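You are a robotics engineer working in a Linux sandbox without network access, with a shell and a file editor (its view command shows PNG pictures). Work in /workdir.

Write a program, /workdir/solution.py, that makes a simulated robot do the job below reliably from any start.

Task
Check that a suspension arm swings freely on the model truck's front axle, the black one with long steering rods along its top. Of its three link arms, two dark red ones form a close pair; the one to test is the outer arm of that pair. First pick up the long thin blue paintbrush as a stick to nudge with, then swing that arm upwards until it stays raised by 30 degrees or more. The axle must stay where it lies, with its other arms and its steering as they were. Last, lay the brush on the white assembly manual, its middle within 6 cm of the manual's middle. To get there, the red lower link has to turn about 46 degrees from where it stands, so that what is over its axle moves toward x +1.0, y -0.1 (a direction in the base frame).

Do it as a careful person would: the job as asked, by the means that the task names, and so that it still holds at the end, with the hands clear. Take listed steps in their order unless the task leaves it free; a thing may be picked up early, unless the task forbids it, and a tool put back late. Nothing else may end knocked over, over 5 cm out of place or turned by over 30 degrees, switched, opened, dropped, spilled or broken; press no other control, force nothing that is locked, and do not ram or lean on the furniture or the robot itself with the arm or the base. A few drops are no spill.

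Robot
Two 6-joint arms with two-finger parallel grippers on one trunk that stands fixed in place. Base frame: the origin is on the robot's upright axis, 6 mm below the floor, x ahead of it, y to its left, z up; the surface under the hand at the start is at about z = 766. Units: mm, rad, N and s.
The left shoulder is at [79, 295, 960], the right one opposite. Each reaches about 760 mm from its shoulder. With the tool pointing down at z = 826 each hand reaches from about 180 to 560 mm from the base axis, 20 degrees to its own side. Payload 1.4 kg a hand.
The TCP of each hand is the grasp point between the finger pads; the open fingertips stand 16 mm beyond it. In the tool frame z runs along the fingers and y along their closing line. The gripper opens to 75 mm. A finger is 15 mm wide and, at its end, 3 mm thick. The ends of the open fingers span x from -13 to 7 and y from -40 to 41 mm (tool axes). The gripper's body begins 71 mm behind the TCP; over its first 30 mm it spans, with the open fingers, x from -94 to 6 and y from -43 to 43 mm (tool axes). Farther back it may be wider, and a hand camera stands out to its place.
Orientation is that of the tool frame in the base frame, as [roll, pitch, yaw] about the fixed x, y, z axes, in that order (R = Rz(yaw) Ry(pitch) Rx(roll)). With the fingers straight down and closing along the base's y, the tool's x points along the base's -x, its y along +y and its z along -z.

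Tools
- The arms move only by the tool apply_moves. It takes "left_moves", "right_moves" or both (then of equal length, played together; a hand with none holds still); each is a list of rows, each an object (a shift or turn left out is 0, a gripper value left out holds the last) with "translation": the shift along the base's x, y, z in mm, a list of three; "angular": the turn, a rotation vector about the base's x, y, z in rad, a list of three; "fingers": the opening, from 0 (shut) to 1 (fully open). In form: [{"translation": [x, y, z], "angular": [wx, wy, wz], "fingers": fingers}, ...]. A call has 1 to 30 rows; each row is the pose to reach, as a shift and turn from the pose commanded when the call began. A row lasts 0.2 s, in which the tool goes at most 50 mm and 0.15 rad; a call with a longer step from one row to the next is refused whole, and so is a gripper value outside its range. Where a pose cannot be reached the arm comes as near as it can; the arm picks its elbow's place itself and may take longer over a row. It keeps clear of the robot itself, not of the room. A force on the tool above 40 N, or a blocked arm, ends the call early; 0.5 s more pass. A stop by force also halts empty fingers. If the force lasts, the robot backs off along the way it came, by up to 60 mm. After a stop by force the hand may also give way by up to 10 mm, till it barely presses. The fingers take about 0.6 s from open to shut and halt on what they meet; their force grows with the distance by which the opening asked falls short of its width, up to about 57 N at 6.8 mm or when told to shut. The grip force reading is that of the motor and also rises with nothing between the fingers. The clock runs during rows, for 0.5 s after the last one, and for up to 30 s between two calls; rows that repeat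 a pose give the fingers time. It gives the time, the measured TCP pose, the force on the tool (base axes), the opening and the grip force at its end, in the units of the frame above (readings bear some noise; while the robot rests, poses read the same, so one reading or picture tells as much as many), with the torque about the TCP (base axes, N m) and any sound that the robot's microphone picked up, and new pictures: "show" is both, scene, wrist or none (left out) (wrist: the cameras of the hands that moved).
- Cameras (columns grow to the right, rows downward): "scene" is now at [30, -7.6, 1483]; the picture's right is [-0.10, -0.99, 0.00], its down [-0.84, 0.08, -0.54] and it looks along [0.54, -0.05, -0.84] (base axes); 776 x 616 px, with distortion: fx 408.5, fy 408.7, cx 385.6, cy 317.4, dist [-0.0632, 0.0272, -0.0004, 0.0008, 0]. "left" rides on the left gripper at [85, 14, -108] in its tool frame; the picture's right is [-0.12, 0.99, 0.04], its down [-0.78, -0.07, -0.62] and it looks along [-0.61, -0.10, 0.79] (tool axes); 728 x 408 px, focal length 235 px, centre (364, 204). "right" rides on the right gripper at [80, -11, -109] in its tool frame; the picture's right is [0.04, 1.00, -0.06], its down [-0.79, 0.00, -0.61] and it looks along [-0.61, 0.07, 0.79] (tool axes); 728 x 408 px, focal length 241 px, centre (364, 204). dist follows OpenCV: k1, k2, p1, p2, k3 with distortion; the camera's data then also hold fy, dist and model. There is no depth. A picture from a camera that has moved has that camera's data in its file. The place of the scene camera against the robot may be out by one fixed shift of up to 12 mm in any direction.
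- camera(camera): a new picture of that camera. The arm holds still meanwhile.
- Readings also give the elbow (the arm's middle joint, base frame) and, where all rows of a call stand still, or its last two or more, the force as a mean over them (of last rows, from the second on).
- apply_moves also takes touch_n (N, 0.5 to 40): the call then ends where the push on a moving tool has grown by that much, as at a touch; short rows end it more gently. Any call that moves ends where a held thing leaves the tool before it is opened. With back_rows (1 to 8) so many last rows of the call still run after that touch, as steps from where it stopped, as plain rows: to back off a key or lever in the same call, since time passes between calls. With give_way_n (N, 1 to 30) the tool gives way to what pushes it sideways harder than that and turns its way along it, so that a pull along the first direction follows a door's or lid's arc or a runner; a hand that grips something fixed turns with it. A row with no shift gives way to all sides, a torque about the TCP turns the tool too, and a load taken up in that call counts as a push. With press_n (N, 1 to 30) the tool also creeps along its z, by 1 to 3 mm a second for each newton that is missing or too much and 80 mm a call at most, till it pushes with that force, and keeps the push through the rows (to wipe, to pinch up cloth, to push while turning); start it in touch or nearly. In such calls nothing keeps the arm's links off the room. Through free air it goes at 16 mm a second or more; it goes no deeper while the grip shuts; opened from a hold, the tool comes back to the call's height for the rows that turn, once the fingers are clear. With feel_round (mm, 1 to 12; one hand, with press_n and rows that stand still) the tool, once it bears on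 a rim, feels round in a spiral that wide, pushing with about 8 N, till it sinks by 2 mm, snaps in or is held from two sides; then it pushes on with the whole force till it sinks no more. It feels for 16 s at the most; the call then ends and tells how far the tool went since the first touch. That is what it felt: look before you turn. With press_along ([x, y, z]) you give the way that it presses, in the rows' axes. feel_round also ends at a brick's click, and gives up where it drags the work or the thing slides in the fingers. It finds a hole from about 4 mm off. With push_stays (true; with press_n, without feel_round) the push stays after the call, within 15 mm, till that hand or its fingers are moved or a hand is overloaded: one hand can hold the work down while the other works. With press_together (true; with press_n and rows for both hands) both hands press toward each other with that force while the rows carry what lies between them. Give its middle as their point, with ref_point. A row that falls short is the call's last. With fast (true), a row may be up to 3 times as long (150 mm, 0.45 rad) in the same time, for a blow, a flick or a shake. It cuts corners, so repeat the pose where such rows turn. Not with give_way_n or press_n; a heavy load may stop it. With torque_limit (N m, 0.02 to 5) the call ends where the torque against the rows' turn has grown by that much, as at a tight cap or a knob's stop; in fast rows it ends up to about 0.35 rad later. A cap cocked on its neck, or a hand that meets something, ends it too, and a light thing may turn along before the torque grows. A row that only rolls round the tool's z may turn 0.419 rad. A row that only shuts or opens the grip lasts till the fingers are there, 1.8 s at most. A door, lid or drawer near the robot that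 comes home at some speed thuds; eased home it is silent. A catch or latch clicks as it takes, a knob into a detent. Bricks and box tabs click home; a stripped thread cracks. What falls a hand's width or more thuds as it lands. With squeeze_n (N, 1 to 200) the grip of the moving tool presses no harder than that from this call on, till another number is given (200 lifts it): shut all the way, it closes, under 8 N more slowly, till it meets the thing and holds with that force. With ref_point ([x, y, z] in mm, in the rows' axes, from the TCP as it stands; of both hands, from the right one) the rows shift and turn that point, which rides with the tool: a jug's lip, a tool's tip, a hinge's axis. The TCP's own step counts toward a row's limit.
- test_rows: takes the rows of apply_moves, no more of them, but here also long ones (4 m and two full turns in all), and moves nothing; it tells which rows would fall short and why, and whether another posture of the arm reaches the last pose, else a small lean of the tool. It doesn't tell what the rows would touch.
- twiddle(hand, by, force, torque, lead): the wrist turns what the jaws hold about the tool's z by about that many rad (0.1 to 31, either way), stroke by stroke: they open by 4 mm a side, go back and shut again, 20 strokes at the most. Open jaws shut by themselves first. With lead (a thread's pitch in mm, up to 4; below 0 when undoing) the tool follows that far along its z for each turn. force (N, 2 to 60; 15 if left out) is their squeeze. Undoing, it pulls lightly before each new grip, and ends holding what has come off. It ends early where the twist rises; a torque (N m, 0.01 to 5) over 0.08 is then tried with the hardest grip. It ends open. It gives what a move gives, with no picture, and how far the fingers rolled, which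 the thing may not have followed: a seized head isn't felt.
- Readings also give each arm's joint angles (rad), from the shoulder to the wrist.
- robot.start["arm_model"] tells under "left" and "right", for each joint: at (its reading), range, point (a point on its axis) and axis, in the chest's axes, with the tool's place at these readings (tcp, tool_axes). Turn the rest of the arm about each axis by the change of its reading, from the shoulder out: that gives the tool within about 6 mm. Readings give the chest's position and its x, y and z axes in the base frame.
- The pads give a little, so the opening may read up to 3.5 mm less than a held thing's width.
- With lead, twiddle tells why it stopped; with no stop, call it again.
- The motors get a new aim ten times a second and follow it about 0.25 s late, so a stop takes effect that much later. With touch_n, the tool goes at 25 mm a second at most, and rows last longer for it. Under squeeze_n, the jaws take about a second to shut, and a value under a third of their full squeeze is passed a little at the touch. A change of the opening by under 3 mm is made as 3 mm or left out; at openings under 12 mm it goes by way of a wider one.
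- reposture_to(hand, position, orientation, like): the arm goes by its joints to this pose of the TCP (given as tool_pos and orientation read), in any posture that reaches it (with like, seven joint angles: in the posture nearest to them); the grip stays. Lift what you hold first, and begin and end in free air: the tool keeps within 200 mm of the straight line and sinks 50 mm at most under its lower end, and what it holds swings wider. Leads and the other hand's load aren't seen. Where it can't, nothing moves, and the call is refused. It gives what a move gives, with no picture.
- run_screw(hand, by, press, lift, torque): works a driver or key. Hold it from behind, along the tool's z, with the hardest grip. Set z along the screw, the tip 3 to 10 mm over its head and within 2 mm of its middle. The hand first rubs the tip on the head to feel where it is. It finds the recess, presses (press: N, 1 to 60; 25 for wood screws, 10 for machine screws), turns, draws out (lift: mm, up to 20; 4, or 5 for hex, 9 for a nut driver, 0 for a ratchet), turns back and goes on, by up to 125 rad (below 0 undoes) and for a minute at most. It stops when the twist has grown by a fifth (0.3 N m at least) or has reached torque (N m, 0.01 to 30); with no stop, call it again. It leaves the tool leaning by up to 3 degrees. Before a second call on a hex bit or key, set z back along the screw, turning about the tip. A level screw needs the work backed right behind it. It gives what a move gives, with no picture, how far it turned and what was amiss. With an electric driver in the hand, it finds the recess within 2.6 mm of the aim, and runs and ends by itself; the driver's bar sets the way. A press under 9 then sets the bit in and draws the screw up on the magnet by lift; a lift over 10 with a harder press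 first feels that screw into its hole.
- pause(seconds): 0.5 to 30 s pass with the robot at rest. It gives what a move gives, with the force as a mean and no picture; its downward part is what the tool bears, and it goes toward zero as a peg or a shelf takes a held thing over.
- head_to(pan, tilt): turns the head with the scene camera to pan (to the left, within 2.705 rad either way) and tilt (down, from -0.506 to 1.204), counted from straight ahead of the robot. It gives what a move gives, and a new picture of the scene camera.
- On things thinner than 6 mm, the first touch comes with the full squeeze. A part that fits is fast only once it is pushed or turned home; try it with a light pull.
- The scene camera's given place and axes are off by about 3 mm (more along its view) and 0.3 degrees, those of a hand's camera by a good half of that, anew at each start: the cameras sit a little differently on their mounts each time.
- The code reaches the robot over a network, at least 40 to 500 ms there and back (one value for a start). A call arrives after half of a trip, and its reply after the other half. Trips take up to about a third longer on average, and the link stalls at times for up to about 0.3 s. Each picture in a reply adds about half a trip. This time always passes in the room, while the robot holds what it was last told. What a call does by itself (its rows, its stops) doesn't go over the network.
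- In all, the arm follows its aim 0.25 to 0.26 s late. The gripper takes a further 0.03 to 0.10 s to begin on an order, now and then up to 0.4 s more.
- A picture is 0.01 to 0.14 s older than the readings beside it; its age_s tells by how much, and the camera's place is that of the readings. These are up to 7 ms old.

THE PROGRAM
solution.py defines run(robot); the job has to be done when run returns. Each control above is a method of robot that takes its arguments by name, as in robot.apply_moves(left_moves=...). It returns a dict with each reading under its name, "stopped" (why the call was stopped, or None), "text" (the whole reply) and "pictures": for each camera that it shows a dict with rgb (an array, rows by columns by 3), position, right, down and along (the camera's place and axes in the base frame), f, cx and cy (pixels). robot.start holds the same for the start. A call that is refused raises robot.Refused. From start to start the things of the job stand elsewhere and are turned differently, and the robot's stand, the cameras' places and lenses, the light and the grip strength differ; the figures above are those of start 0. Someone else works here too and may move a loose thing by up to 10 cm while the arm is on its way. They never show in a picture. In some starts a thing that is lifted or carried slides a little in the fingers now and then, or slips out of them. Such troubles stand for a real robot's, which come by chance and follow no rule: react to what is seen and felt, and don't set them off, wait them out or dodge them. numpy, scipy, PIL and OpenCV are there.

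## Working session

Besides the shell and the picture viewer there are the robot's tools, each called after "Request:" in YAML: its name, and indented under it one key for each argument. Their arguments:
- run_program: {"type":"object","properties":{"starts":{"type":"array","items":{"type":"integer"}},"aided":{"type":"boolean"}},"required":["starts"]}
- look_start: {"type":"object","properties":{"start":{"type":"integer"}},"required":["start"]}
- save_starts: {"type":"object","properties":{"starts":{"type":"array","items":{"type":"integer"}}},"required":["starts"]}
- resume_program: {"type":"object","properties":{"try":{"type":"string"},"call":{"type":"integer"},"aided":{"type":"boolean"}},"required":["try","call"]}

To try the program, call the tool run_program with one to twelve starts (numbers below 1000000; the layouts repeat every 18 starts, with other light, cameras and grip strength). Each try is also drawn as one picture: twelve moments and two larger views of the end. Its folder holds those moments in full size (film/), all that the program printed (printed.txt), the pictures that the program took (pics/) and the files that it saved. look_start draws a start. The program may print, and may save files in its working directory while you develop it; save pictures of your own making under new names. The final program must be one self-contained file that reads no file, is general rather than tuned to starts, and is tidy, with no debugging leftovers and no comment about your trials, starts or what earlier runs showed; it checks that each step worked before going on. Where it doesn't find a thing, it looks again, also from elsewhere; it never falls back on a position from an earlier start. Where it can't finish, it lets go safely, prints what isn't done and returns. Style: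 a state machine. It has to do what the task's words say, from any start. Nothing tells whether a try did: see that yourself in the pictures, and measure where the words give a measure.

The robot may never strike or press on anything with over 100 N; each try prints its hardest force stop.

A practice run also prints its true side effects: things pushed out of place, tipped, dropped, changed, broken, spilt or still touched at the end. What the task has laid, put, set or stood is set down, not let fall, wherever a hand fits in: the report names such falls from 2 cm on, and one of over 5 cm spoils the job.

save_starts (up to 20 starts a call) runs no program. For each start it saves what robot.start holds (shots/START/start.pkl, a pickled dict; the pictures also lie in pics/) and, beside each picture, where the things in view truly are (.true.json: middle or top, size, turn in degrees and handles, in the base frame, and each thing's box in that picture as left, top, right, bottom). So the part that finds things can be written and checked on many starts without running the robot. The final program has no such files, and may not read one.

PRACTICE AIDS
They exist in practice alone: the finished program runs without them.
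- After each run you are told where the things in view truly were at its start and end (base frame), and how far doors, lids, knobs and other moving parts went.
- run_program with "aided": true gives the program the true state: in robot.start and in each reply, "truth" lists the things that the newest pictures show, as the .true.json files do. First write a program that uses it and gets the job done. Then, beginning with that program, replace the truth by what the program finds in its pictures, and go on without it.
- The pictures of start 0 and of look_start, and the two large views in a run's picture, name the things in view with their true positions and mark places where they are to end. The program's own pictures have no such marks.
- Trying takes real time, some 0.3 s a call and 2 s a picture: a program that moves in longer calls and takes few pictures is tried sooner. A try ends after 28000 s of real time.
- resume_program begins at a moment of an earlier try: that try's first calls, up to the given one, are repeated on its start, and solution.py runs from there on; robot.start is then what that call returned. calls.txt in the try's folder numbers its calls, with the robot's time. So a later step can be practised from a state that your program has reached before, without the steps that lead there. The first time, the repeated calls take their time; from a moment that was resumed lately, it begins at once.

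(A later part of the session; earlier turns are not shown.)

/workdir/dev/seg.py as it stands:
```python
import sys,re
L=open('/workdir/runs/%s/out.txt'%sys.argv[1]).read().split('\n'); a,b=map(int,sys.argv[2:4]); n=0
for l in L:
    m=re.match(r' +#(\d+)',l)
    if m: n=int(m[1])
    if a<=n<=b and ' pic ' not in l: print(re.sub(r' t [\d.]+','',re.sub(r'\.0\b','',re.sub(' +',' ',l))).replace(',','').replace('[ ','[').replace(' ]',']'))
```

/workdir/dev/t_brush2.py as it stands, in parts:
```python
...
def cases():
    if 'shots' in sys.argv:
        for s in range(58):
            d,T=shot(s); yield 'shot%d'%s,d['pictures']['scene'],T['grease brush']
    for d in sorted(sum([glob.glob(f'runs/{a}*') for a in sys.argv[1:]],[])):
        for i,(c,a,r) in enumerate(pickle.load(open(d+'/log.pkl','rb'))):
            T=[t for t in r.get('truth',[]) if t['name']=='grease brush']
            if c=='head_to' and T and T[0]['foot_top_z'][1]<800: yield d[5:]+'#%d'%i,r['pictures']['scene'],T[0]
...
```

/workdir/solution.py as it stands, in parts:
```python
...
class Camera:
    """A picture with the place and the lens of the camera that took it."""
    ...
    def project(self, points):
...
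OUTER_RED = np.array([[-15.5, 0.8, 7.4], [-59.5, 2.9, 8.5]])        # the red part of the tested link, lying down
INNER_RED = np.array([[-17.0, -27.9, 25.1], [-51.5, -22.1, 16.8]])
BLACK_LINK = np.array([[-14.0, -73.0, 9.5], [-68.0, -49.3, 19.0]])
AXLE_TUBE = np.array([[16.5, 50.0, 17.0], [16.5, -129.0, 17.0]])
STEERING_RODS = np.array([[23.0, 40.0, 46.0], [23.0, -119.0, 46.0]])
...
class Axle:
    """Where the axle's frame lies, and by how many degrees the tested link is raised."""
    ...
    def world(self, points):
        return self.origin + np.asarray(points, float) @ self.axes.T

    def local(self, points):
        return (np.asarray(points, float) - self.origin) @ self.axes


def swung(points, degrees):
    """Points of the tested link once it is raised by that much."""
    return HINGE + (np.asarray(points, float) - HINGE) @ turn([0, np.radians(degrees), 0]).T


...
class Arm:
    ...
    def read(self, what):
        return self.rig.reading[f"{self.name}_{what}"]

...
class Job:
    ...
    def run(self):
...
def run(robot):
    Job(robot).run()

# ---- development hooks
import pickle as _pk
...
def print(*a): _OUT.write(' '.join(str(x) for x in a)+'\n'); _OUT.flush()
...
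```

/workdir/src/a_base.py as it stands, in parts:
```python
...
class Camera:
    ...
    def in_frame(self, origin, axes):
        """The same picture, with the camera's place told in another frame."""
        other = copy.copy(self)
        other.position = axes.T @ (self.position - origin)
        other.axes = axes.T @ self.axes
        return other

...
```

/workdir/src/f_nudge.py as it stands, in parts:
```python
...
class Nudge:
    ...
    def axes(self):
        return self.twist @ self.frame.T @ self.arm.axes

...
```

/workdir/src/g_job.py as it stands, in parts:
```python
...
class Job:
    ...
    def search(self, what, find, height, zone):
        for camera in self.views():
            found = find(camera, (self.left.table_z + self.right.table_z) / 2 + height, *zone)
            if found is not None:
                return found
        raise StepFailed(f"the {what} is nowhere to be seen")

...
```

```bash
cd /workdir && cat src/c_axle.py; cat dev/t_fit.py; ls runs/015_start2/pics | head -40 | tr '\n' ' '
```

```text
# --------------------------------------------------------------------------- seeing the axle
# The axle's frame: origin on the table under the tested link's hinge, x from the link's free end
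# toward the axle tube, y along the hinge away from the other links, z up.

HINGE = np.array([0.0, 0.0, 7.0])
OUTER_RED = np.array([[-15.5, 0.8, 7.4], [-59.5, 2.9, 8.5]])        # the red part of the tested link, lying down
INNER_RED = np.array([[-17.0, -27.9, 25.1], [-51.5, -22.1, 16.8]])
BLACK_LINK = np.array([[-14.0, -73.0, 9.5], [-68.0, -49.3, 19.0]])
AXLE_TUBE = np.array([[16.5, 50.0, 17.0], [16.5, -129.0, 17.0]])
STEERING_RODS = np.array([[23.0, 40.0, 46.0], [23.0, -119.0, 46.0]])
BRASS_COVER = np.array([24.0, -40.0, 29.0])


@dataclass
class Axle:
    """Where the axle's frame lies, and by how many degrees the tested link is raised."""
    origin: np.ndarray
    axes: np.ndarray
    raised: float = 0.0

    def world(self, points):
        return self.origin + np.asarray(points, float) @ self.axes.T

    def local(self, points):
        return (np.asarray(points, float) - self.origin) @ self.axes


def swung(points, degrees):
    """Points of the tested link once it is raised by that much."""
    return HINGE + (np.asarray(points, float) - HINGE) @ turn([0, np.radians(degrees), 0]).T


def redness(rgb):
    red, green, blue = np.moveaxis(rgb, -1, 0)
    return np.maximum(red - 1.25 * green - 0.5 * np.abs(green - blue), 0.0)


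def match_axle(camera, covers, yaws):
    """Of the axles with their brass cover at these places and so turned, the one that fits the picture best."""
    smooth = cv2.GaussianBlur(camera.rgb, (0, 0), 0.7)
    grey = smooth.mean(axis=2)
    layers = np.dstack([grey, np.minimum(3 * redness(smooth) / (grey + 15), 1.0)])
    rods = [(OUTER_RED, 8), (INNER_RED, 8), (BLACK_LINK, 8), (STEERING_RODS, 11), (AXLE_TUBE, 14)]
    lines = []
    for rod, clear in rods:
        side = unit(np.cross(rod[1] - rod[0], UP)) * clear
        lines += [np.linspace(*rod, 8) + offset for offset in (0, side, -side)]
    best, best_score = None, -np.inf
    for yaw in yaws:
        axes = turn(UP * np.radians(yaw))
        points = covers[:, None] + (np.concatenate(lines) - BRASS_COVER) @ axes.T
        shape = (len(covers), len(rods), 3, 8)
        grey, red = np.moveaxis(camera.sample(points, layers).reshape(*shape, 2), -1, 0)
        in_view = camera.sees(points).reshape(shape)[:, :, 0]
        contrast = (grey[:, :, 1:] - grey[:, :, :1]) / (grey[:, :, 1:] + grey[:, :, :1] + 30)
        dark = (contrast.mean(axis=2) + contrast.min(axis=2)) / 2
        tint = red[:, :2, 0] - red[:, :2, 1:].max(axis=2)
        score = (dark * in_view).mean(axis=2).sum(axis=1) + 0.5 * (tint * in_view[:, :2]).mean(axis=2).sum(axis=1)
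        if score.max() > best_score:
            best_score = float(score.max())
            best = Axle(covers[score.argmax()] - axes @ BRASS_COVER, axes)
    return best, best_score


def around(point, reach, step):
    """A level square of points about a point."""
    steps = np.arange(-reach, reach + 0.1, step)
    return grid(point, heading(0), steps, heading(90), steps).reshape(-1, 3)


def search_axle(camera, guess, reach):
    """The best match within `reach` of a guess, and its score."""
    for span, step, yaws in ((reach, 3.0, np.arange(-12, 13, 3)), (3.0, 1.0, np.arange(-3, 4))):
        guess, score = match_axle(camera, around(guess.world(BRASS_COVER), span, step),
                                  azimuth(guess.axes[:, 0]) + yaws)
    return guess, score


def find_axle(camera, table_z, x_range, y_range):
    """The axle with steering rods and red links, among all things with a brass cover; None if there is none."""
    points = level_grid(x_range, y_range, table_z + BRASS_COVER[2], 2.0)
    red, green, blue = np.moveaxis(cv2.GaussianBlur(camera.sample(points), (0, 0), 1.0), -1, 0)
    brass = (np.minimum(red, green) > 1.25 * blue + 10) & (green > 0.62 * red) & (red > 0.95 * green)
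    best, best_score = None, 1.0
    for blob in blobs(brass, 12):
        if len(blob[0]) < 500:
            rough, _ = match_axle(camera, around(points[blob].mean(axis=0), 9, 3), np.arange(0, 360, 3))
            axle, score = search_axle(camera, rough, 3.0)
            if score > best_score:
                best, best_score = axle, score
    return best


def red_ends(camera, rod, reach):
    """The pixels at the two ends of a red rod expected within `reach` mm of `rod`, and which are true ends."""
    first, last = camera.project(rod)
    scale = np.linalg.norm(camera.project(rod.mean(axis=0) + camera.axes[:, 0]) - camera.project(rod.mean(axis=0)))
    length = np.linalg.norm(last - first)
    if not (0.4 < scale < 5 and 12 < length < 300):
        return None
    along = (last - first) / length
    side = np.array([-along[1], along[0]])
    pad = (reach + 4) * scale
    steps, across = np.arange(-pad, length + pad, 0.5), np.arange(-pad, pad, 0.5)
    pixels = grid(first, along, steps, side, across).astype(np.float32)
    rgb = cv2.remap(camera.rgb, pixels[..., 0], pixels[..., 1], cv2.INTER_LINEAR)
    red = redness(cv2.GaussianBlur(rgb, (0, 0), 1.2))
    level = np.percentile(red.max(axis=1), 70)
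    patches = list(blobs(red > max(0.3 * level, 4.0), 60)) if level > 6 else []
    if not patches:
        return None
    rows, columns = max(patches, key=lambda patch: red[patch].sum())
    line = np.polyfit(steps[rows], across[columns], 1, w=np.sqrt(red[rows, columns]))
    on_rod = np.abs(across - np.polyval(line, steps)[:, None]) < 2.5 * scale
    profile = (red * on_rod).sum(axis=1)
    run = longest_run(profile > 0.5 * np.median(profile[np.unique(rows)]), gap=int(20 * scale))
    if run is None or steps[run[1]] - steps[run[0]] < 0.4 * length:
        return None
    blue = (blueness(rgb) / (rgb[..., 2] + 20) * on_rod).max(axis=1)
    ends, whole = [], []
    for index, outward in zip(run, (-0.25, 0.25)):
        step = steps[index] + outward
        end = first + along * step + side * np.polyval(line, step)
        inside = np.all(end > 3 * scale) and np.all(end < np.array(camera.rgb.shape[1::-1]) - 3 * scale)
        behind_brush = blue[max(index - 6, 0):index + 7].max() > 0.2
        ends.append(end)
        whole.append(inside and not behind_brush and 2 < index < len(steps) - 3)
    return np.array(ends), np.array(whole)


def fit_axle(camera, guess, shift_doubt, turn_doubt, swing_doubt, need_both=False):
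    """Fit the axle to the red links in a close picture. The doubts (mm, degrees) weigh the guess."""
    outer = red_ends(camera, guess.world(swung(OUTER_RED, guess.raised)), 8)
    inner_rod = guess.world(INNER_RED)
    inner = red_ends(camera, inner_rod, 8) if camera.sees(inner_rod, 10).all() else None
    if outer is None or (need_both and inner is None):
        return None
    pivot = OUTER_RED.mean(axis=0)
    doubts = np.r_[[shift_doubt] * 3, turn_doubt, turn_doubt, 2 * turn_doubt, swing_doubt]

    def changed(change):
        axes = guess.axes @ turn(np.radians(change[3:6]))
        return Axle(guess.world(pivot) + change[:3] - axes @ pivot, axes, guess.raised + change[6])

    def misses(change):
        axle, result = changed(change), []
        for seen, rod in ((outer, swung(OUTER_RED, axle.raised)), (inner, INNER_RED)):
            if seen is not None:
                ends, whole = seen
                expected = camera.project(axle.world(rod))
                along = unit(expected[1] - expected[0])
                result += [(expected - ends) @ along * whole, (expected - ends) @ [-along[1], along[0]]]
        return np.concatenate(result)

    fit = least_squares(lambda change: np.r_[misses(change) / 0.5, change / doubts], np.zeros(7))
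    return changed(fit.x) if fit.cost < 25 else None


def measure_axle(camera, guess):
    """The axle and its link's angle in a close picture of both red links, or None."""
    rough, score = search_axle(camera, guess, 45)
    if score < 1.0:
        return None
    for rough.raised in sorted(range(0, 56, 11), key=lambda angle: abs(angle - guess.raised)):
        lying = rough.raised == guess.raised == 0
        seen = fit_axle(camera, rough, 12.0, 3.0, 1.0 if lying else 12.0, need_both=True)
        if seen is not None:
            return seen
    return None

import sys,time,pickle; sys.path.insert(0,'dev')
for f in ('a_base','b_brush','c_axle'): exec(open(f'src/{f}.py').read())
np.set_printoptions(precision=1,suppress=True,linewidth=200)
LOG=pickle.load(open('runs/007_start8/log.pkl','rb')); ax=None
for i,(c,a,r) in enumerate(LOG):
    if 'left_tool_pos' in r: rd=r
    if i<15 or 'left' not in r.get('pictures',{}): continue
    T={t['name']:t for t in r['truth']}; K=T['red lower link']; B=T['grease brush']
    true=Axle(np.array(K['pivot'])-HINGE,turn(-UP*np.arcsin(K['axis'][0])),K['now']+.8)
    sl=np.arcsin((B['foot_top_z'][1]-B['foot_top_z'][0]-3)/225); tt=true.local(B['centre']-112.5*(heading(B['yaw'])*np.cos(sl)+UP*np.sin(sl)))
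    cam=Camera(r['pictures']['left']); p=np.array(rd['left_tool_pos']); R=Rotation.from_euler('xyz',rd['left_orientation']).as_matrix()
    g,sc=search_axle(cam,true,40); g.raised=true.raised
    f=fit_axle(cam,g,10,3,0.5 if g.raised<2 else 8)
    px=held_point(cam.in_frame(p,R),25)
    print(i,'score %.2f'%sc,g.origin-true.origin,'px',px,end=' ')
    if f is None: print(None); continue
    lc=cam.in_frame(f.origin,f.axes)
    print('fit',f.origin-true.origin,np.degrees(turn_vector(f.axes@true.axes.T)),'ang %.1f/%.1f'%(f.raised,true.raised),'tip',lc.on_level(px,tt[2]),tt,'G',f.local(p+R@GRIP_POINT))
000_left.json 000_left.png 000_right.json 000_right.png 000_scene.json 000_scene.png 004_scene.json 004_scene.png 008_left.json 008_left.png 010_left.json 010_left.png 014_left.json 014_left.png 019_left.json 019_left.png 024_left.json 024_left.png 027_left.json 027_left.png 030_left.json 030_left.png 033_left.json 033_left.png 035_left.json 035_left.png 038_left.json 038_left.png 040_left.json 040_left.png 042_left.json 042_left.png 045_left.json 045_left.png 047_left.json 047_left.png 050_left.json 050_left.png 052_left.json 052_left.png 
```

```bash
cd /workdir && cat > dev/replay.py <<'E'
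"""python dev/replay.py RUN...: replays logged replies through that run's own program, dumping the vision calls' inputs to runs/X/cases.pkl"""
import sys,pickle,glob,types,os
def replay(d):
    src=open(d+'/solution.py').read().split('# ---- development hooks')[0]
    M=types.ModuleType('sol'); sys.modules['sol']=M; M.print=lambda *a:None; exec(src,M.__dict__)
    LOG=pickle.load(open(d+'/log.pkl','rb')); st={'i':0}; T={}; cases=[]
    class R:
        class Refused(Exception): pass
        start=LOG[0][2]
        def __getattr__(s,n):
            def f(**k):
                st['i']+=1; c,a,r=LOG[st['i']]; assert c==n
                for t in r.get('truth') or []: T[t['name']]=t
                return r
            return f
    def hook(name):
        f=getattr(M,name)
        def g(*a,**k):
            top=not st.get('in'); st['in']=True
            aa=[dict(x.__dict__) if hasattr(x,'__dict__') else x for x in a]
            aa[0]['rgb']=aa[0]['rgb'].astype('uint8')
            r=f(*a,**k)
            if top:
                st['in']=False
                cases.append(dict(i=st['i'],f=name,a=aa,k=k,r=dict(r.__dict__) if hasattr(r,'__dict__') else r,B=T.get('grease brush'),L=T.get('red lower link')))
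            return r
        setattr(M,name,g)
    for n in ('measure_axle','fit_axle','held_point'): hook(n)
    M.run(R()); pickle.dump(cases,open(d+'/cases.pkl','wb')); print(d,len(cases))
for p in sys.argv[1:]:
    for d in sorted(glob.glob(f'/workdir/runs/{p}*')): replay(d)
E
time python dev/replay.py 015 011
cat > dev/cases.py <<'E'
import sys,pickle,glob
for f in ('a_base','b_brush','c_axle'): exec(open(f'/workdir/src/{f}.py').read())
np.set_printoptions(precision=1,suppress=True,linewidth=200)
def cam_of(d):
    c=Camera.__new__(Camera); c.__dict__.update(d); c.rgb=c.rgb.astype(np.float32); return c
def load(pats,f):
    for p in pats:
        for d in sorted(glob.glob(f'/workdir/runs/{p}*/cases.pkl')):
            for c in pickle.load(open(d,'rb')):
                if c['f']==f: c['run']=d.split('/')[-2]; c['cam']=cam_of(c['a'][0]); yield c
def draw(cam,axles,scale=2,crop=None):
    im=cv2.resize(cam.rgb.astype(np.uint8),None,fx=scale,fy=scale,interpolation=cv2.INTER_CUBIC)
    for ax,col in axles:
        if ax is None: continue
        for rod in (swung(OUTER_RED,ax.raised),INNER_RED,BLACK_LINK,AXLE_TUBE,STEERING_RODS):
            for p in (cam.project(ax.world(rod))+.5)*scale-.5: cv2.circle(im,tuple(np.round(p).astype(int)),2,col,-1)
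    if crop: im=im[crop[1]*scale:crop[3]*scale,crop[0]*scale:crop[2]*scale]
    return im
def sheet(ims,n,path):
    while len(ims)%n: ims.append(np.zeros_like(ims[0]))
    cv2.imwrite(path,np.vstack([np.hstack(ims[i:i+n]) for i in range(0,len(ims),n)])[...,::-1])
E
cat > /tmp/a.py <<'E'
exec(open('dev/cases.py').read())
ims=[]
for c in load(['015','011'],'measure_axle'):
    r=c['r'] and Axle(**c['r']); g=Axle(**c['a'][1])
    bad=r is None or abs(r.raised-c['L']['now']-.8)>3
    if bad: print(c['run'],c['i'],'true %.1f guess %.1f'%(c['L']['now']+.8,g.raised),r and (round(r.raised,1),g.local(r.origin)))
    if (c['run'],c['i']) in (('015_start2',19),('015_start2',47),('015_start14',34)) or (bad and c['run']=='015_start14' and len(ims)<2): ims.append(draw(c['cam'],[(g,(255,255,0)),(r,(0,255,0))],2,(160,0,560,260)))
sheet(ims,2,'/tmp/o.png')
E
python /tmp/a.py
```

```text
/workdir/runs/015_start13 134
/workdir/runs/015_start14 203
/workdir/runs/015_start2 131
/workdir/runs/015_start7 54
/workdir/runs/011_start10 23
/workdir/runs/011_start14 0
/workdir/runs/011_start16 23
/workdir/runs/011_start9 25
015_start13 63 true 13.9 guess -0.2 None
015_start13 100 true 13.9 guess 13.2 None
015_start13 130 true -3.6 guess -3.5 (np.float64(-11.1), array([  8.9, -26. ,  14.6]))
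015_start14 190 true 0.4 guess 0.5 None
015_start14 233 true 1.6 guess -0.1 None
015_start14 235 true 1.6 guess -0.1 None
015_start14 253 true 1.6 guess 1.7 None
015_start14 255 true 1.6 guess 1.7 None
015_start14 423 true 53.8 guess 42.8 None
015_start14 425 true 53.8 guess 42.8 None
015_start14 427 true 53.8 guess 42.8 None
015_start14 457 true 53.8 guess 52.3 None
015_start14 462 true 53.8 guess 52.3 None
015_start14 467 true 53.8 guess 52.3 None
015_start14 472 true 53.8 guess 52.3 None
015_start14 477 true 53.8 guess 52.3 None
015_start14 482 true 53.8 guess 52.3 None
015_start2 47 true 0.1 guess -0.3 (np.float64(-10.9), array([  7.2, -21.2,  14.1]))
015_start2 108 true 0.6 guess -0.2 (np.float64(-11.0), array([ 1.4, -9.3, -2.9]))
015_start2 118 true 0.6 guess -11.0 (np.float64(-11.3), array([ 2.1,  1. , -2.8]))
015_start2 141 true 0.6 guess -11.3 (np.float64(-11.4), array([  3.5, -25.3,  13.7]))
015_start2 170 true 0.9 guess 1.9 (np.float64(-10.7), array([  9. , -18.8,  14. ]))
015_start2 193 true 0.9 guess -10.7 (np.float64(-11.0), array([  4.6, -24.2,  13.4]))
015_start2 210 true 0.9 guess 3.9 (np.float64(-10.1), array([ 13.3, -31.3,  21.1]))
015_start2 233 true 0.9 guess -10.1 (np.float64(-11.1), array([  5. , -22.8,  13.1]))
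real	1m8.395s
user	1m5.510s
sys	0m4.173s
```

View /tmp/o.png

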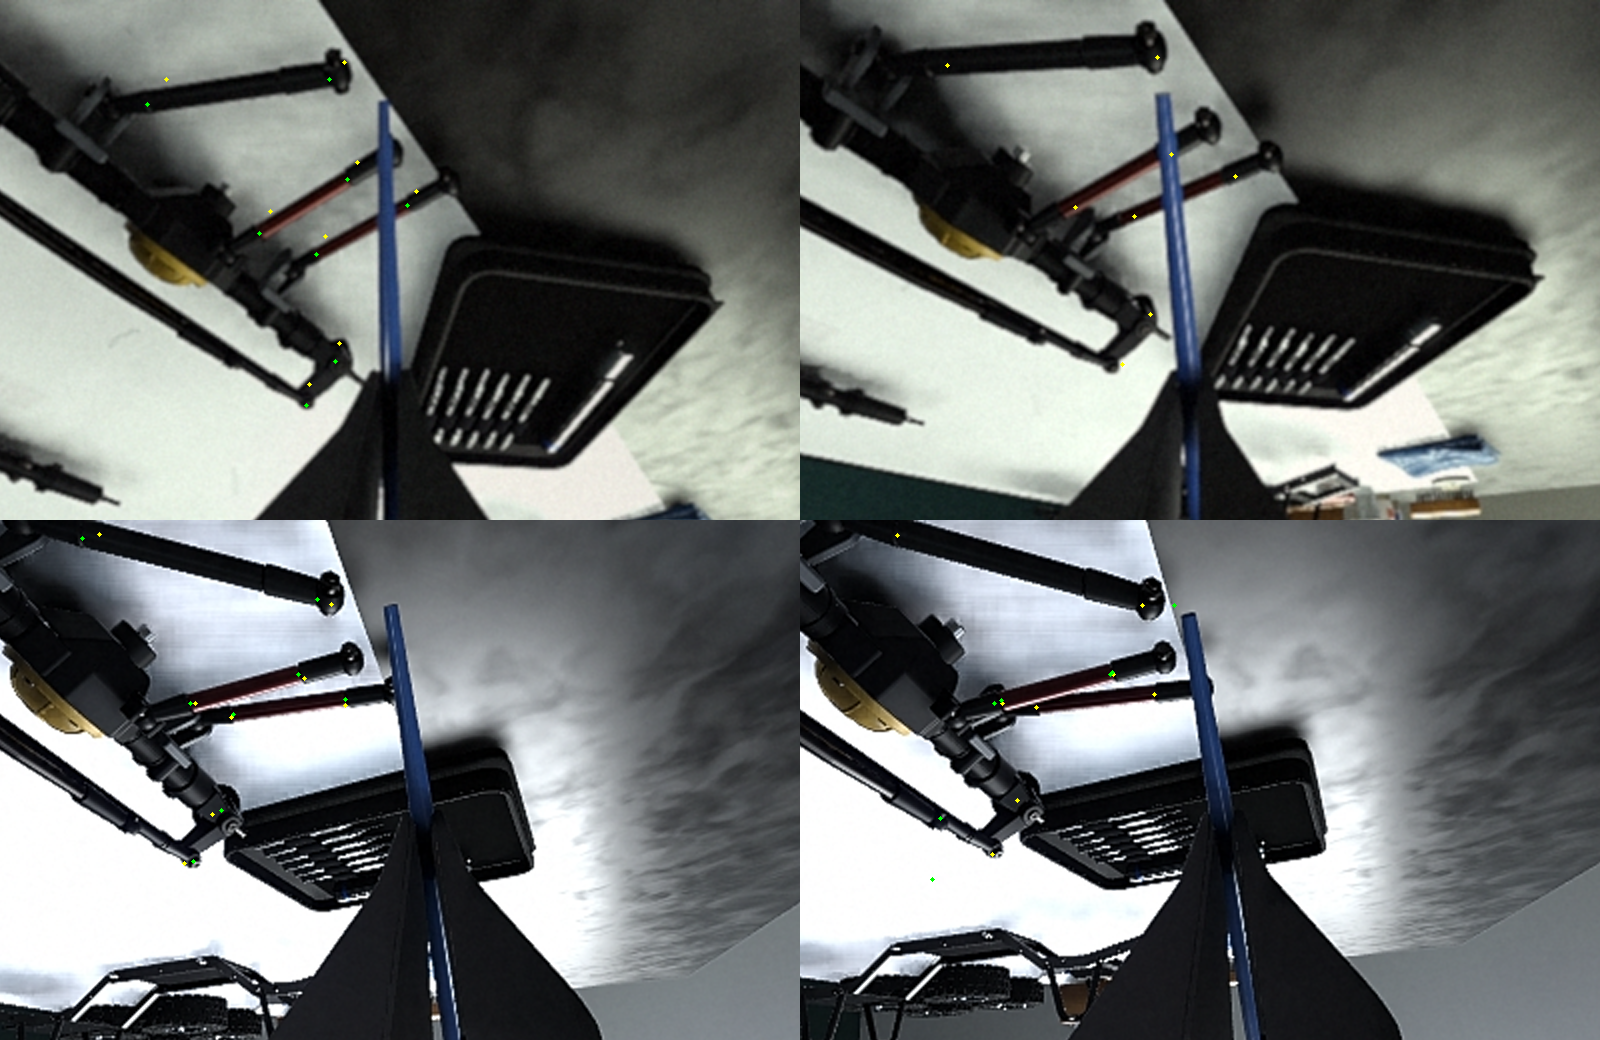

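```bash
cd /workdir && cat > /tmp/a.py <<'E'
exec(open('dev/cases.py').read())
ims=[]
for c in load(['015','011'],'fit_axle'):
    r=c['r'] and Axle(**c['r']); g=Axle(**c['a'][1])
    bad=r is None or abs(r.raised-c['L']['now']-.8)>4
    if bad and g.raised>-8:
        print(c['run'],c['i'],'true %.1f guess %.1f'%(c['L']['now']+.8,g.raised),r and (round(r.raised,1),g.local(r.origin)))
        if r is None: ims.append(draw(c['cam'],[(g,(255,255,0))],2,(230,0,490,200)))
for c in load(['015','011'],'held_point'):
    if c['r'] is None: print('held',c['run'],c['i']); ims.append(draw(c['cam'],[],2,(230,0,490,200)))
sheet(ims,3,'/tmp/o.png')
E
python /tmp/a.py; python dev/seg.py 015_start13 8 104 | grep -v "^ #" | cut -c1-140
```

```text
015_start13 109 true -3.6 guess 13.4 None
015_start14 418 true 53.2 guess 46.4 None
015_start2 205 true 0.9 guess 3.9 None
held 015_start13 37
held 015_start13 74
STATE raise_link
survey tip [-82.8 -51.6 52.7] slope 37 raised -0.2 out 70.2 TRUE tip [-80.7 -55.3 62.] slope 29 raised 0
observe tip [-53.5 13.7 22.8] slope 35 raised -0.2 out 67.7 TRUE tip [-52.8 9. 30.5] slope 27 raised 0
observe tip [-54. 13.3 5.8] slope 35 raised -0.2 out 68 TRUE tip [-52.7 8. 14.5] slope 27 raised 0
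observe tip [-51.5 9.9 1.6] slope 25 raised -0.2 out 68 TRUE tip [-51.6 9.4 1.] slope 26 raised 0
observe tip [-50.5 9.6 2.] slope 25 raised -0.2 out 68 TRUE tip [-50.8 9.3 1.] slope 26 raised 0
observe tip [-50.6 6.3 1.7] slope 23 raised -0.2 out 68 TRUE tip [-50.7 5.9 1.] slope 24 raised 0
observe tip [-52.9 2.4 1.5] slope 23 raised -0.2 out 68 TRUE tip [-52.5 1.4 1.] slope 24 raised 0
observe tip [-53.9 -1.7 1.6] slope 22 raised -0.2 out 68.2 TRUE tip [-53.4 -1.9 1.5] slope 23 raised 0.2
observe tip [-53.4 -3.1 15.1] slope 22 raised 12.3 out 68.2 TRUE tip [-51.3 -2.7 13.5] slope 23 raised 13.6
raise_link: the brush's point does not stick out of the fingers
STATE recover
STATE put_down
STATE look_round
STATE pick_up left d71 True lean 14 0 stick brush [295.9 7.4 768.5] -82
STATE raise_link
survey tip [-94.5 -66. 54.8] slope 37 raised 13.2 out 72.3 TRUE tip [-92. -68.7 61.5] slope 32 raised 13.9
observe tip [-49.2 13.6 24.1] slope 35 raised 13.2 out 71.5 TRUE tip [-48.4 9.7 31.] slope 30 raised 13.9
observe tip [-50.9 11.4 10.] slope 35 raised 13.2 out 71.5 TRUE tip [-49.7 8.3 15.5] slope 30 raised 13.9
observe tip [-51.4 11.5 1.6] slope 25 raised 13.2 out 71.5 TRUE tip [-50.7 11.4 1.] slope 26 raised 13.9
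observe tip [-51.6 8.1 1.6] slope 23 raised 13.2 out 71.5 TRUE tip [-50.8 7.4 2.] slope 24 raised 13.9
raise_link: the brush's point does not stick out of the fingers
STATE recover
STATE put_down
STATE look_round
STATE pick_up left d71 True lean 14 0 stick brush [294.5 8.4 768.3] -82
STATE raise_link
survey tip [-89.7 -71.8 67.] slope 37 raised 13.4 out 71.5 TRUE tip [-88.1 -77.5 83.] slope 18 raised 13.9
observe tip [-51.8 15.2 21.8] slope 35 raised 13.4 out 67.7 TRUE tip [-50.9 4.4 38.] slope 16 raised 13.9
```

View /tmp/o.png

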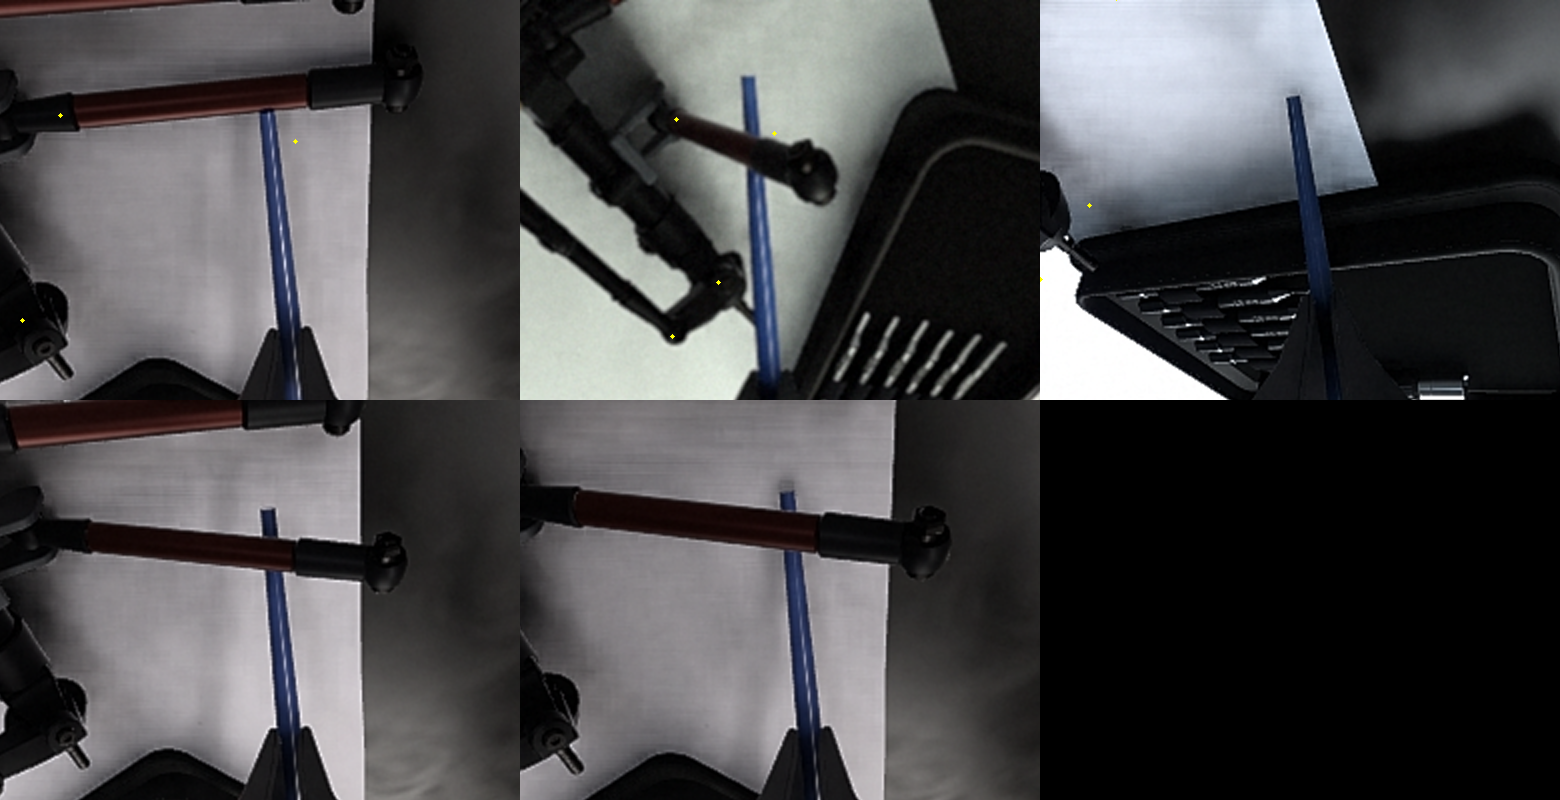

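```bash
cd /workdir && cat > dev/slant.py <<'E'
import sys,glob,re,numpy as np
for p in sys.argv[1:]:
  for d in sorted(glob.glob(f'/workdir/runs/{p}*')):
    L=open(d+'/out.txt').read().split('\n'); out=[]
    for i,l in enumerate(L):
        if l=='STATE raise_link':
            m=re.search(r'z \[([\d.]+), ([\d.]+)\]',L[i-1]); s0=np.degrees(np.arcsin((float(m[2])-float(m[1])-9)/225))
            s=[]
            for k in L[i+1:]:
                if k.startswith('STATE'): break
                if k.startswith('survey'): a,b=map(int,re.findall(r'slope (-?\d+)',k)); s.append(b-a)
            out.append('%.0f:%s'%(s0,s))
    print(d[14:],*out)
E
python dev/slant.py 011 015; python - <<'E'
import json,glob
S=set()
for s in range(58):
    for f in glob.glob(f'/workdir/shots/{s}/pics/*scene.true.json'):
        t=json.load(open(f)); t=t if isinstance(t,list) else t.get('things',t)
        for o in t:
            if o['name']=='grease brush': S.add(tuple(o['size']))
print(S)
E
ls runs/015_start13/film runs/011_start9/film | head -30 | tr '\n' ' '
```

```text
011_start10 1:[-1, -2]
011_start14
011_start16 13:[-12, 1]
011_start9 0:[3, -1]
015_start13 3:[-8] 1:[-5] 11:[-19, -21, -18] 12:[] 1:[2, 3, 1] 2:[] 1:[3, -1] 1:[-3, 2] 1:[5]
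015_start14 8:[] 1:[5, 0, 0] 1:[] 1:[5, 0, -1] 0:[5, 0, 0] 1:[5, -1, 0] 1:[6, 0, 1] 1:[4, 0, 0] 1:[6, -2]
015_start2 1:[-7, -4, -7] 1:[1, -9, -15] 1:[-10, -7, -5] 1:[-9, -4, -15] 12:[-15, -11, -4]
015_start7 1:[4, -2, -3] 1:[] 2:[6, -3]
{(225.0, 9.0, 10.0)}
runs/011_start9/film: 00_0s.png 01_8s.png 02_21s.png 03_35s.png 04_46s.png 05_56s.png 06_70s.png 07_84s.png 08_92s.png 09_105s.png 10_118s.png 11_128s.png  runs/015_start13/film: 00_0s.png 01_22s.png 02_69s.png 03_92s.png 04_139s.png 05_179s.png 06_241s.png 07_297s.png 08_381s.png 09_449s.png 10_554s.png 11_569s.png 
```

```bash
cd /workdir && cat > /tmp/a.py <<'E'
exec(open('dev/cases.py').read())
ims=[];seen=set()
for c in load(['015','011'],'held_point'):
    if c['run'] in seen: continue
    if (c['run'],0) not in seen: seen.add((c['run'],0)); continue
    seen.add(c['run']); cam=c['cam']; print(c['run'],c['i'],cam.position,cam.axes[:,2]*100)
    cam.rgb=255*(cam.rgb/255)**0.6
    ims.append(draw(cam,[],2,(305,100,415,408)))
sheet(ims,7,'/tmp/o.png')
import json
P=[]
for s in range(58):
    d=pickle.load(open(f'shots/{s}/start.pkl','rb')); c=Camera(d['pictures']['left']).in_frame(np.array(d['left_tool_pos']),Rotation.from_euler('xyz',d['left_orientation']).as_matrix())
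    P.append(np.r_[c.position,np.degrees(np.arcsin(c.axes[:2,2])),c.focal[0]])
print(np.percentile(P,[0,10,50,90,100],axis=0))
E
python /tmp/a.py; python - <<'E'
import cv2,numpy as np,glob
fs=['011_start9/film/03_35s.png','011_start9/film/04_46s.png','015_start13/film/05_179s.png']+[f[14:] for f in sorted(glob.glob('/workdir/runs/015_start14/film/*'))[2:5]]+[f[14:] for f in sorted(glob.glob('/workdir/runs/015_start2/film/*'))[2:4]]
ims=[cv2.resize(cv2.imread('/workdir/runs/'+f)[110:330,90:350],None,fx=1.5,fy=1.5) for f in fs]
cv2.imwrite('/tmp/o2.png',np.vstack([np.hstack(ims[:4]),np.hstack(ims[4:])]))
E
```

```text
015_start13 19 [  86.5   11.  -110.2] [-63.4 -10.9  76.5]
015_start14 30 [  78.7   12.8 -109.8] [-57.4  -5.5  81.7]
015_start2 19 [  77.3    8.5 -107.7] [-65.7 -11.5  74.5]
015_start7 43 [  86.    10.1 -108.5] [-58.1  -2.7  81.4]
011_start10 34 [  79.7   12.7 -111.3] [-65.2 -11.2  75. ]
011_start16 17 [  77.1   12.2 -105.9] [-58.2 -11.   80.6]
011_start9 17 [  78.8    6.5 -109.9] [-58.9  -7.4  80.5]
[[  75.3    1.7 -112.1  -42.1   -7.4  235.1]
 [  78.1    3.  -111.6  -41.1   -6.4  238. ]
 [  82.4    7.7 -109.8  -37.1   -3.2  265.2]
 [  86.7   12.6 -106.4  -33.8    0.2  292.6]
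 [  89.2   13.4 -105.8  -33.1    0.4  296.7]]
```

View /tmp/o.png

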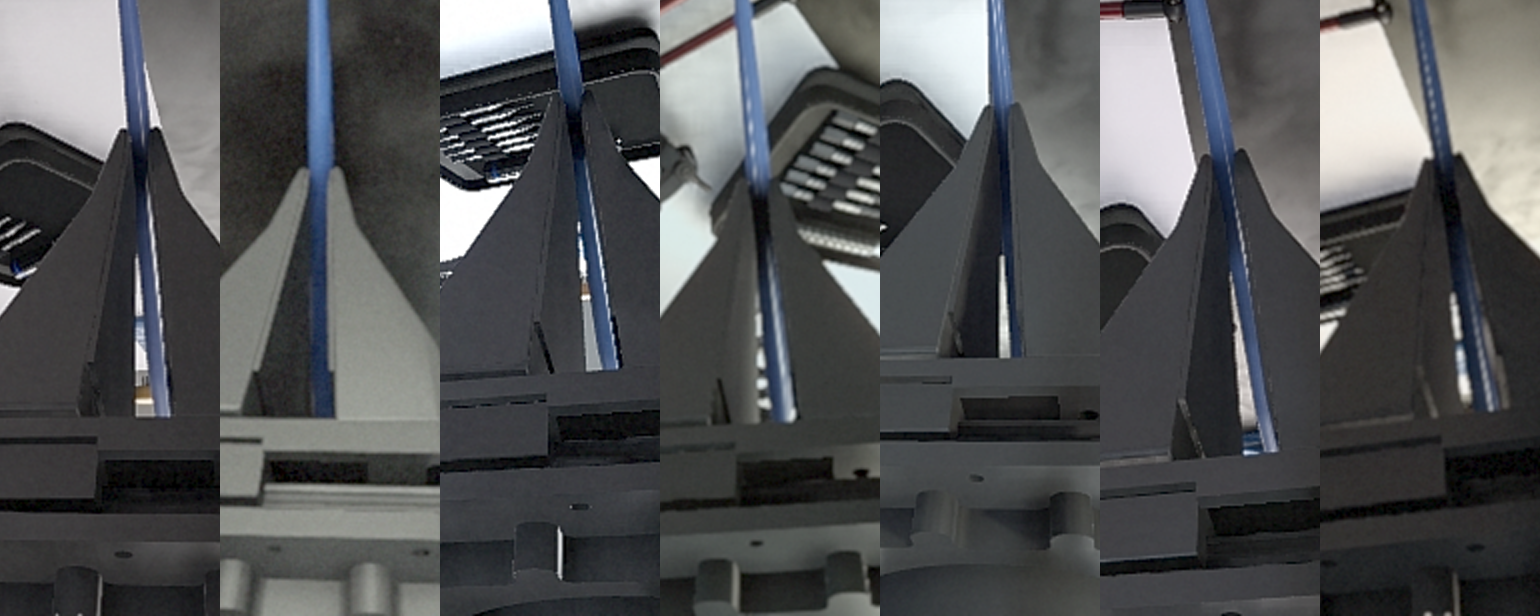

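View /tmp/o2.png

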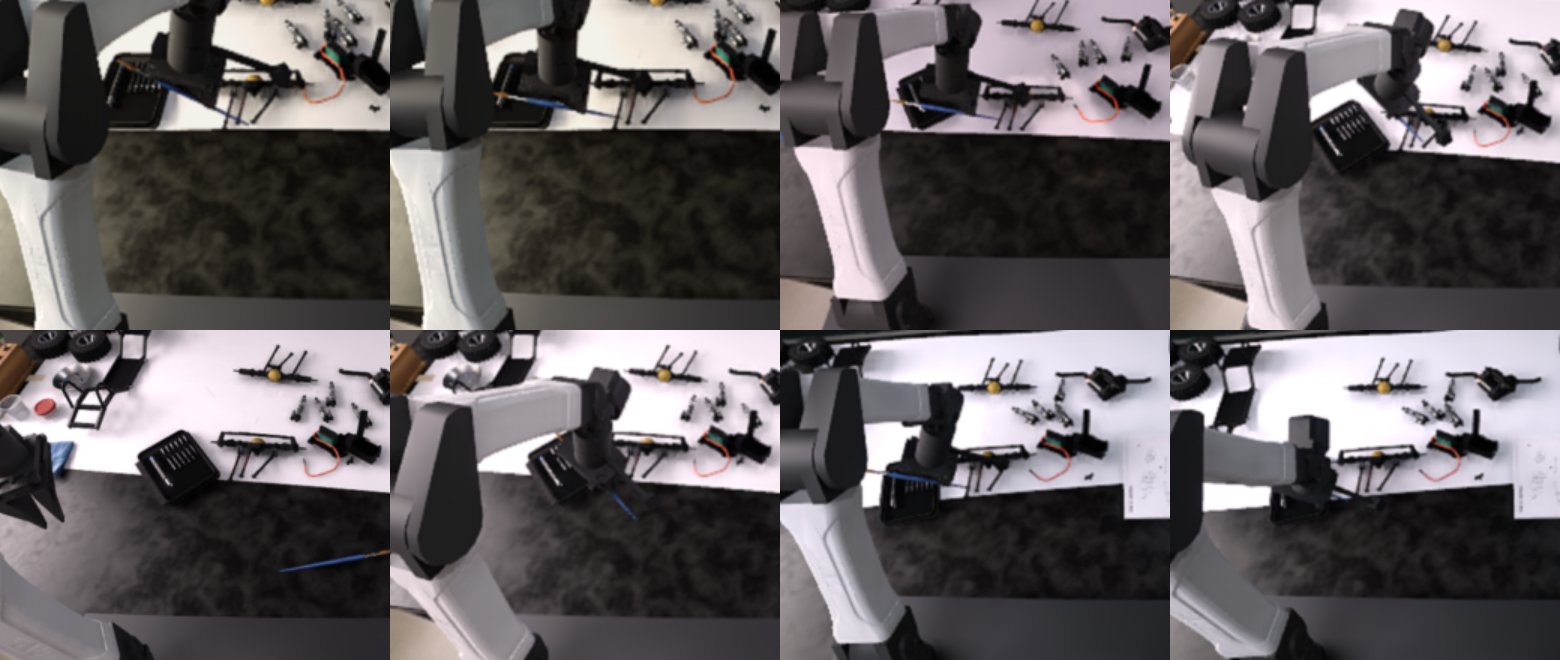

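```bash
cd /workdir && python dev/seg.py 015_start14 404 432 | sed -E 's/ B .*//' | cut -c1-140; python dev/seg.py 015_start7 120 160 | grep -v "^ #" | cut -c1-140;  python dev/seg.py 015_start13 255 320 | grep -v "^ #" | grep -B3 "out of the"| cut -c1-140
```

```text
 #404 l at [536.8 321.7 805.6] err [0.2 -1.4 -0.2] [-0.2 -0.1 -0.1] F [-1.1 0.2 0.9] w 6.1 19.3
observe tip [-53.1 5.5 1.7] slope 25 raised 1 out 85.2 TRUE tip [-51.2 6. 2.] slope 24 raised 1.6
 #406 l at [539.2 316.3 803.3] err [1.5 -0.5 0.7] [0.1 -0.3 -0.1] F [-3.5 0.8 1.7] w 6.1 19.7
observe tip [-51.1 0.3 1.7] slope 23 raised 1 out 85.2 TRUE tip [-49.1 1.1 2.] slope 22 raised 1.6
 #408 l at [538.8 313.8 800.7] err [1.5 -0.1 0.3] [0. -0.4 0.1] F [-0.6 0.9 1.5] w 6.1 19.4
observe tip [-51.1 -3. 1.8] slope 21 raised 1 out 84.8 TRUE tip [-48.9 -2.9 1.] slope 20 raised 1.6
 #411 l at [536.4 312.7 808.5] err [-2.4 -0.8 -5.3] [-0. 0.7 -0.2] F [0.2 -0.2 -3.3] w 5.8 59.9
observe tip [-54.8 -3.9 8.9] slope 21 raised 9.1 out 84.5 TRUE tip [-52.1 -4.6 8.5] slope 19 raised 9.7
 #413 l at [544.2 312.9 826.8] err [-0.6 0.3 -1.3] [0. 0.3 -0.] F [-6.3 0.7 0.5] w 5.8 60.3
observe tip [-47.4 -2.5 27.7] slope 21 raised 33.1 out 84.5 TRUE tip [-44.1 -3.4 28.] slope 20 raised 34.7
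 #415 l at [548.3 312.4 832.8] err [-2.1 0.6 -2.5] [0.4 0.1 -0.1] F [-7.1 0.9 -0.3] w 5.8 59.8
observe tip [-42.5 -1.9 34.] slope 21 raised 42.8 out 84.8 TRUE tip [-40. -3. 33.5] slope 20 raised 43.6
 #417 l at [552.8 310.7 837.] err [0.9 -0.5 -0.1] [-0. 0.2 0.2] F [-9.4 0.6 -0.8] w 5.8 60.3
observe tip [-37. -3.9 38.4] slope 21 raised 42.8 out 84.8 TRUE tip [-34.4 -4.7 37.5] slope 20 raised 53.2
 #420 l at [554.7 331.5 838.2] err [0.2 -1.5 0.9] [0.2 0.2 0.] F [-6.2 -0.7 -0.8] w 5.8 59.8
 #421 l at [556.3 331.3 876.4] err [1.8 -1.7 1.3] [0. -0.3 -0.3] F [0.3 -0.4 -2.1] w 5.8 59.6
raise_link: the link is not where it should be
 #422 l at [495.5 223. 892.3] err [2.1 -1.8 2.2] [-0.4 -0.2 -0.5] F [4.8 -1.7 0.1] w 5.8 60.4
 #424 l at [483. 211.6 896.1] err [-1.3 1.2 1.] [-0.1 0.1 0.1] F [4.6 -1.8 0.2] w 5.8 59.6
 #426 l at [488.6 246.2 907.6] err [1.8 0.9 2.5] [0. -0.2 0.] F [4.2 -1.5 0.5] w 5.8 59.8
 #428 l at [459.1 201.2 913.3] err [-2.6 -0.8 -1.8] [-0.1 0.2 0.2] F [2.7 -0.5 -0.3] w 5.8 59.6
survey tip [-125.9 -109.7 97.] slope 38 raised 52.3 out 84.8 TRUE tip [-110.8 -103.7 96.5] slope 36 raised 53.8
STATE put_down
 #431 l at [278.8 47.1 798.4] err [0.2 0.8 -0.7] [-0.1 -0.2 0.1] F [-1.2 3.6 1.4] w 5.8 59.4
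 #432 l at [278.9 45.8 773.8] err [0.3 -0.5 12.7] [-0.2 -0.3 0.2] F [-1.4 2.5 11.4] w 5.8 60
STATE raise_link
survey tip [-86.2 -42.8 48.5] slope 36 raised -0 out 81.8 TRUE tip [-82.1 -32.6 36.] slope 42 raised 0
observe tip [-51.3 11.1 24.2] slope 37 raised -0 out 80 TRUE tip [-48.7 19.6 11.] slope 42 raised 0
observe tip [-52.1 10.2 10.7] slope 36 raised -0 out 80.7 TRUE tip [-49.8 18.1 -1.5] slope 42 raised 0
observe tip [-50.8 12.2 1.6] slope 25 raised -0 out 80.7 TRUE tip [-51.1 14.2 -1.5] slope 22 raised 0
observe tip [-51.2 4.6 1.7] slope 22 raised -0.1 out 80.7 TRUE tip [-51.3 6.8 -1.5] slope 20 raised 0
observe tip [-50.3 -1.1 1.4] slope 21 raised -0.1 out 81.5 TRUE tip [-52.7 2.2 -1.] slope 19 raised 0
observe tip [-50.1 -3.2 1.9] slope 21 raised -0.1 out 81.5 TRUE tip [-52.5 0.2 -1.] slope 19 raised 0
observe tip [-54.6 -3.5 12.5] slope 21 raised 10.9 out 80.5 TRUE tip [-56.4 -1.2 8.] slope 19 raised 11.6
observe tip [-46. -1.7 31.] slope 21 raised 34.5 out 81 TRUE tip [-46.4 0.3 26.5] slope 19 raised 35.6
observe tip [-43.7 -3.1 33.5] slope 20 raised 39.4 out 80.8 TRUE tip [-42.8 -1.6 28.5] slope 19 raised 40.2
observe tip [-38.6 -3.2 39.9] slope 21 raised 48.4 out 81 TRUE tip [-38.7 -1.4 33.5] slope 19 raised 49.2
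survey tip [-89.4 -89.7 81.7] slope 37 raised 50.6 out 81 TRUE tip [-80.7 -78. 71.5] slope 34 raised 51.8
STATE put_down
STATE look_round
raise_link: the brush pushes the link aside
survey tip [-50.2 18.4 54.3] slope 20 raised -2.3 out 67.8 TRUE tip [-48.6 14.9 57.] slope 19 raised -0.6
raise_link: the way leads out of the left arm's reach
--
observe tip [-47.3 -3.5 28.] slope 21 raised 30.4 out 72 TRUE tip [-43.1 -3.1 25.5] slope 23 raised 31.3
observe tip [-39.8 -4. 39.] slope 21 raised 46.2 out 72 TRUE tip [-35.2 -4.3 37.] slope 23 raised 46.8
survey tip [-37.7 18.3 78.8] slope 21 raised 46.2 out 72 TRUE tip [-33.7 18. 75.5] slope 23 raised 46.9
raise_link: the way leads out of the left arm's reach
```

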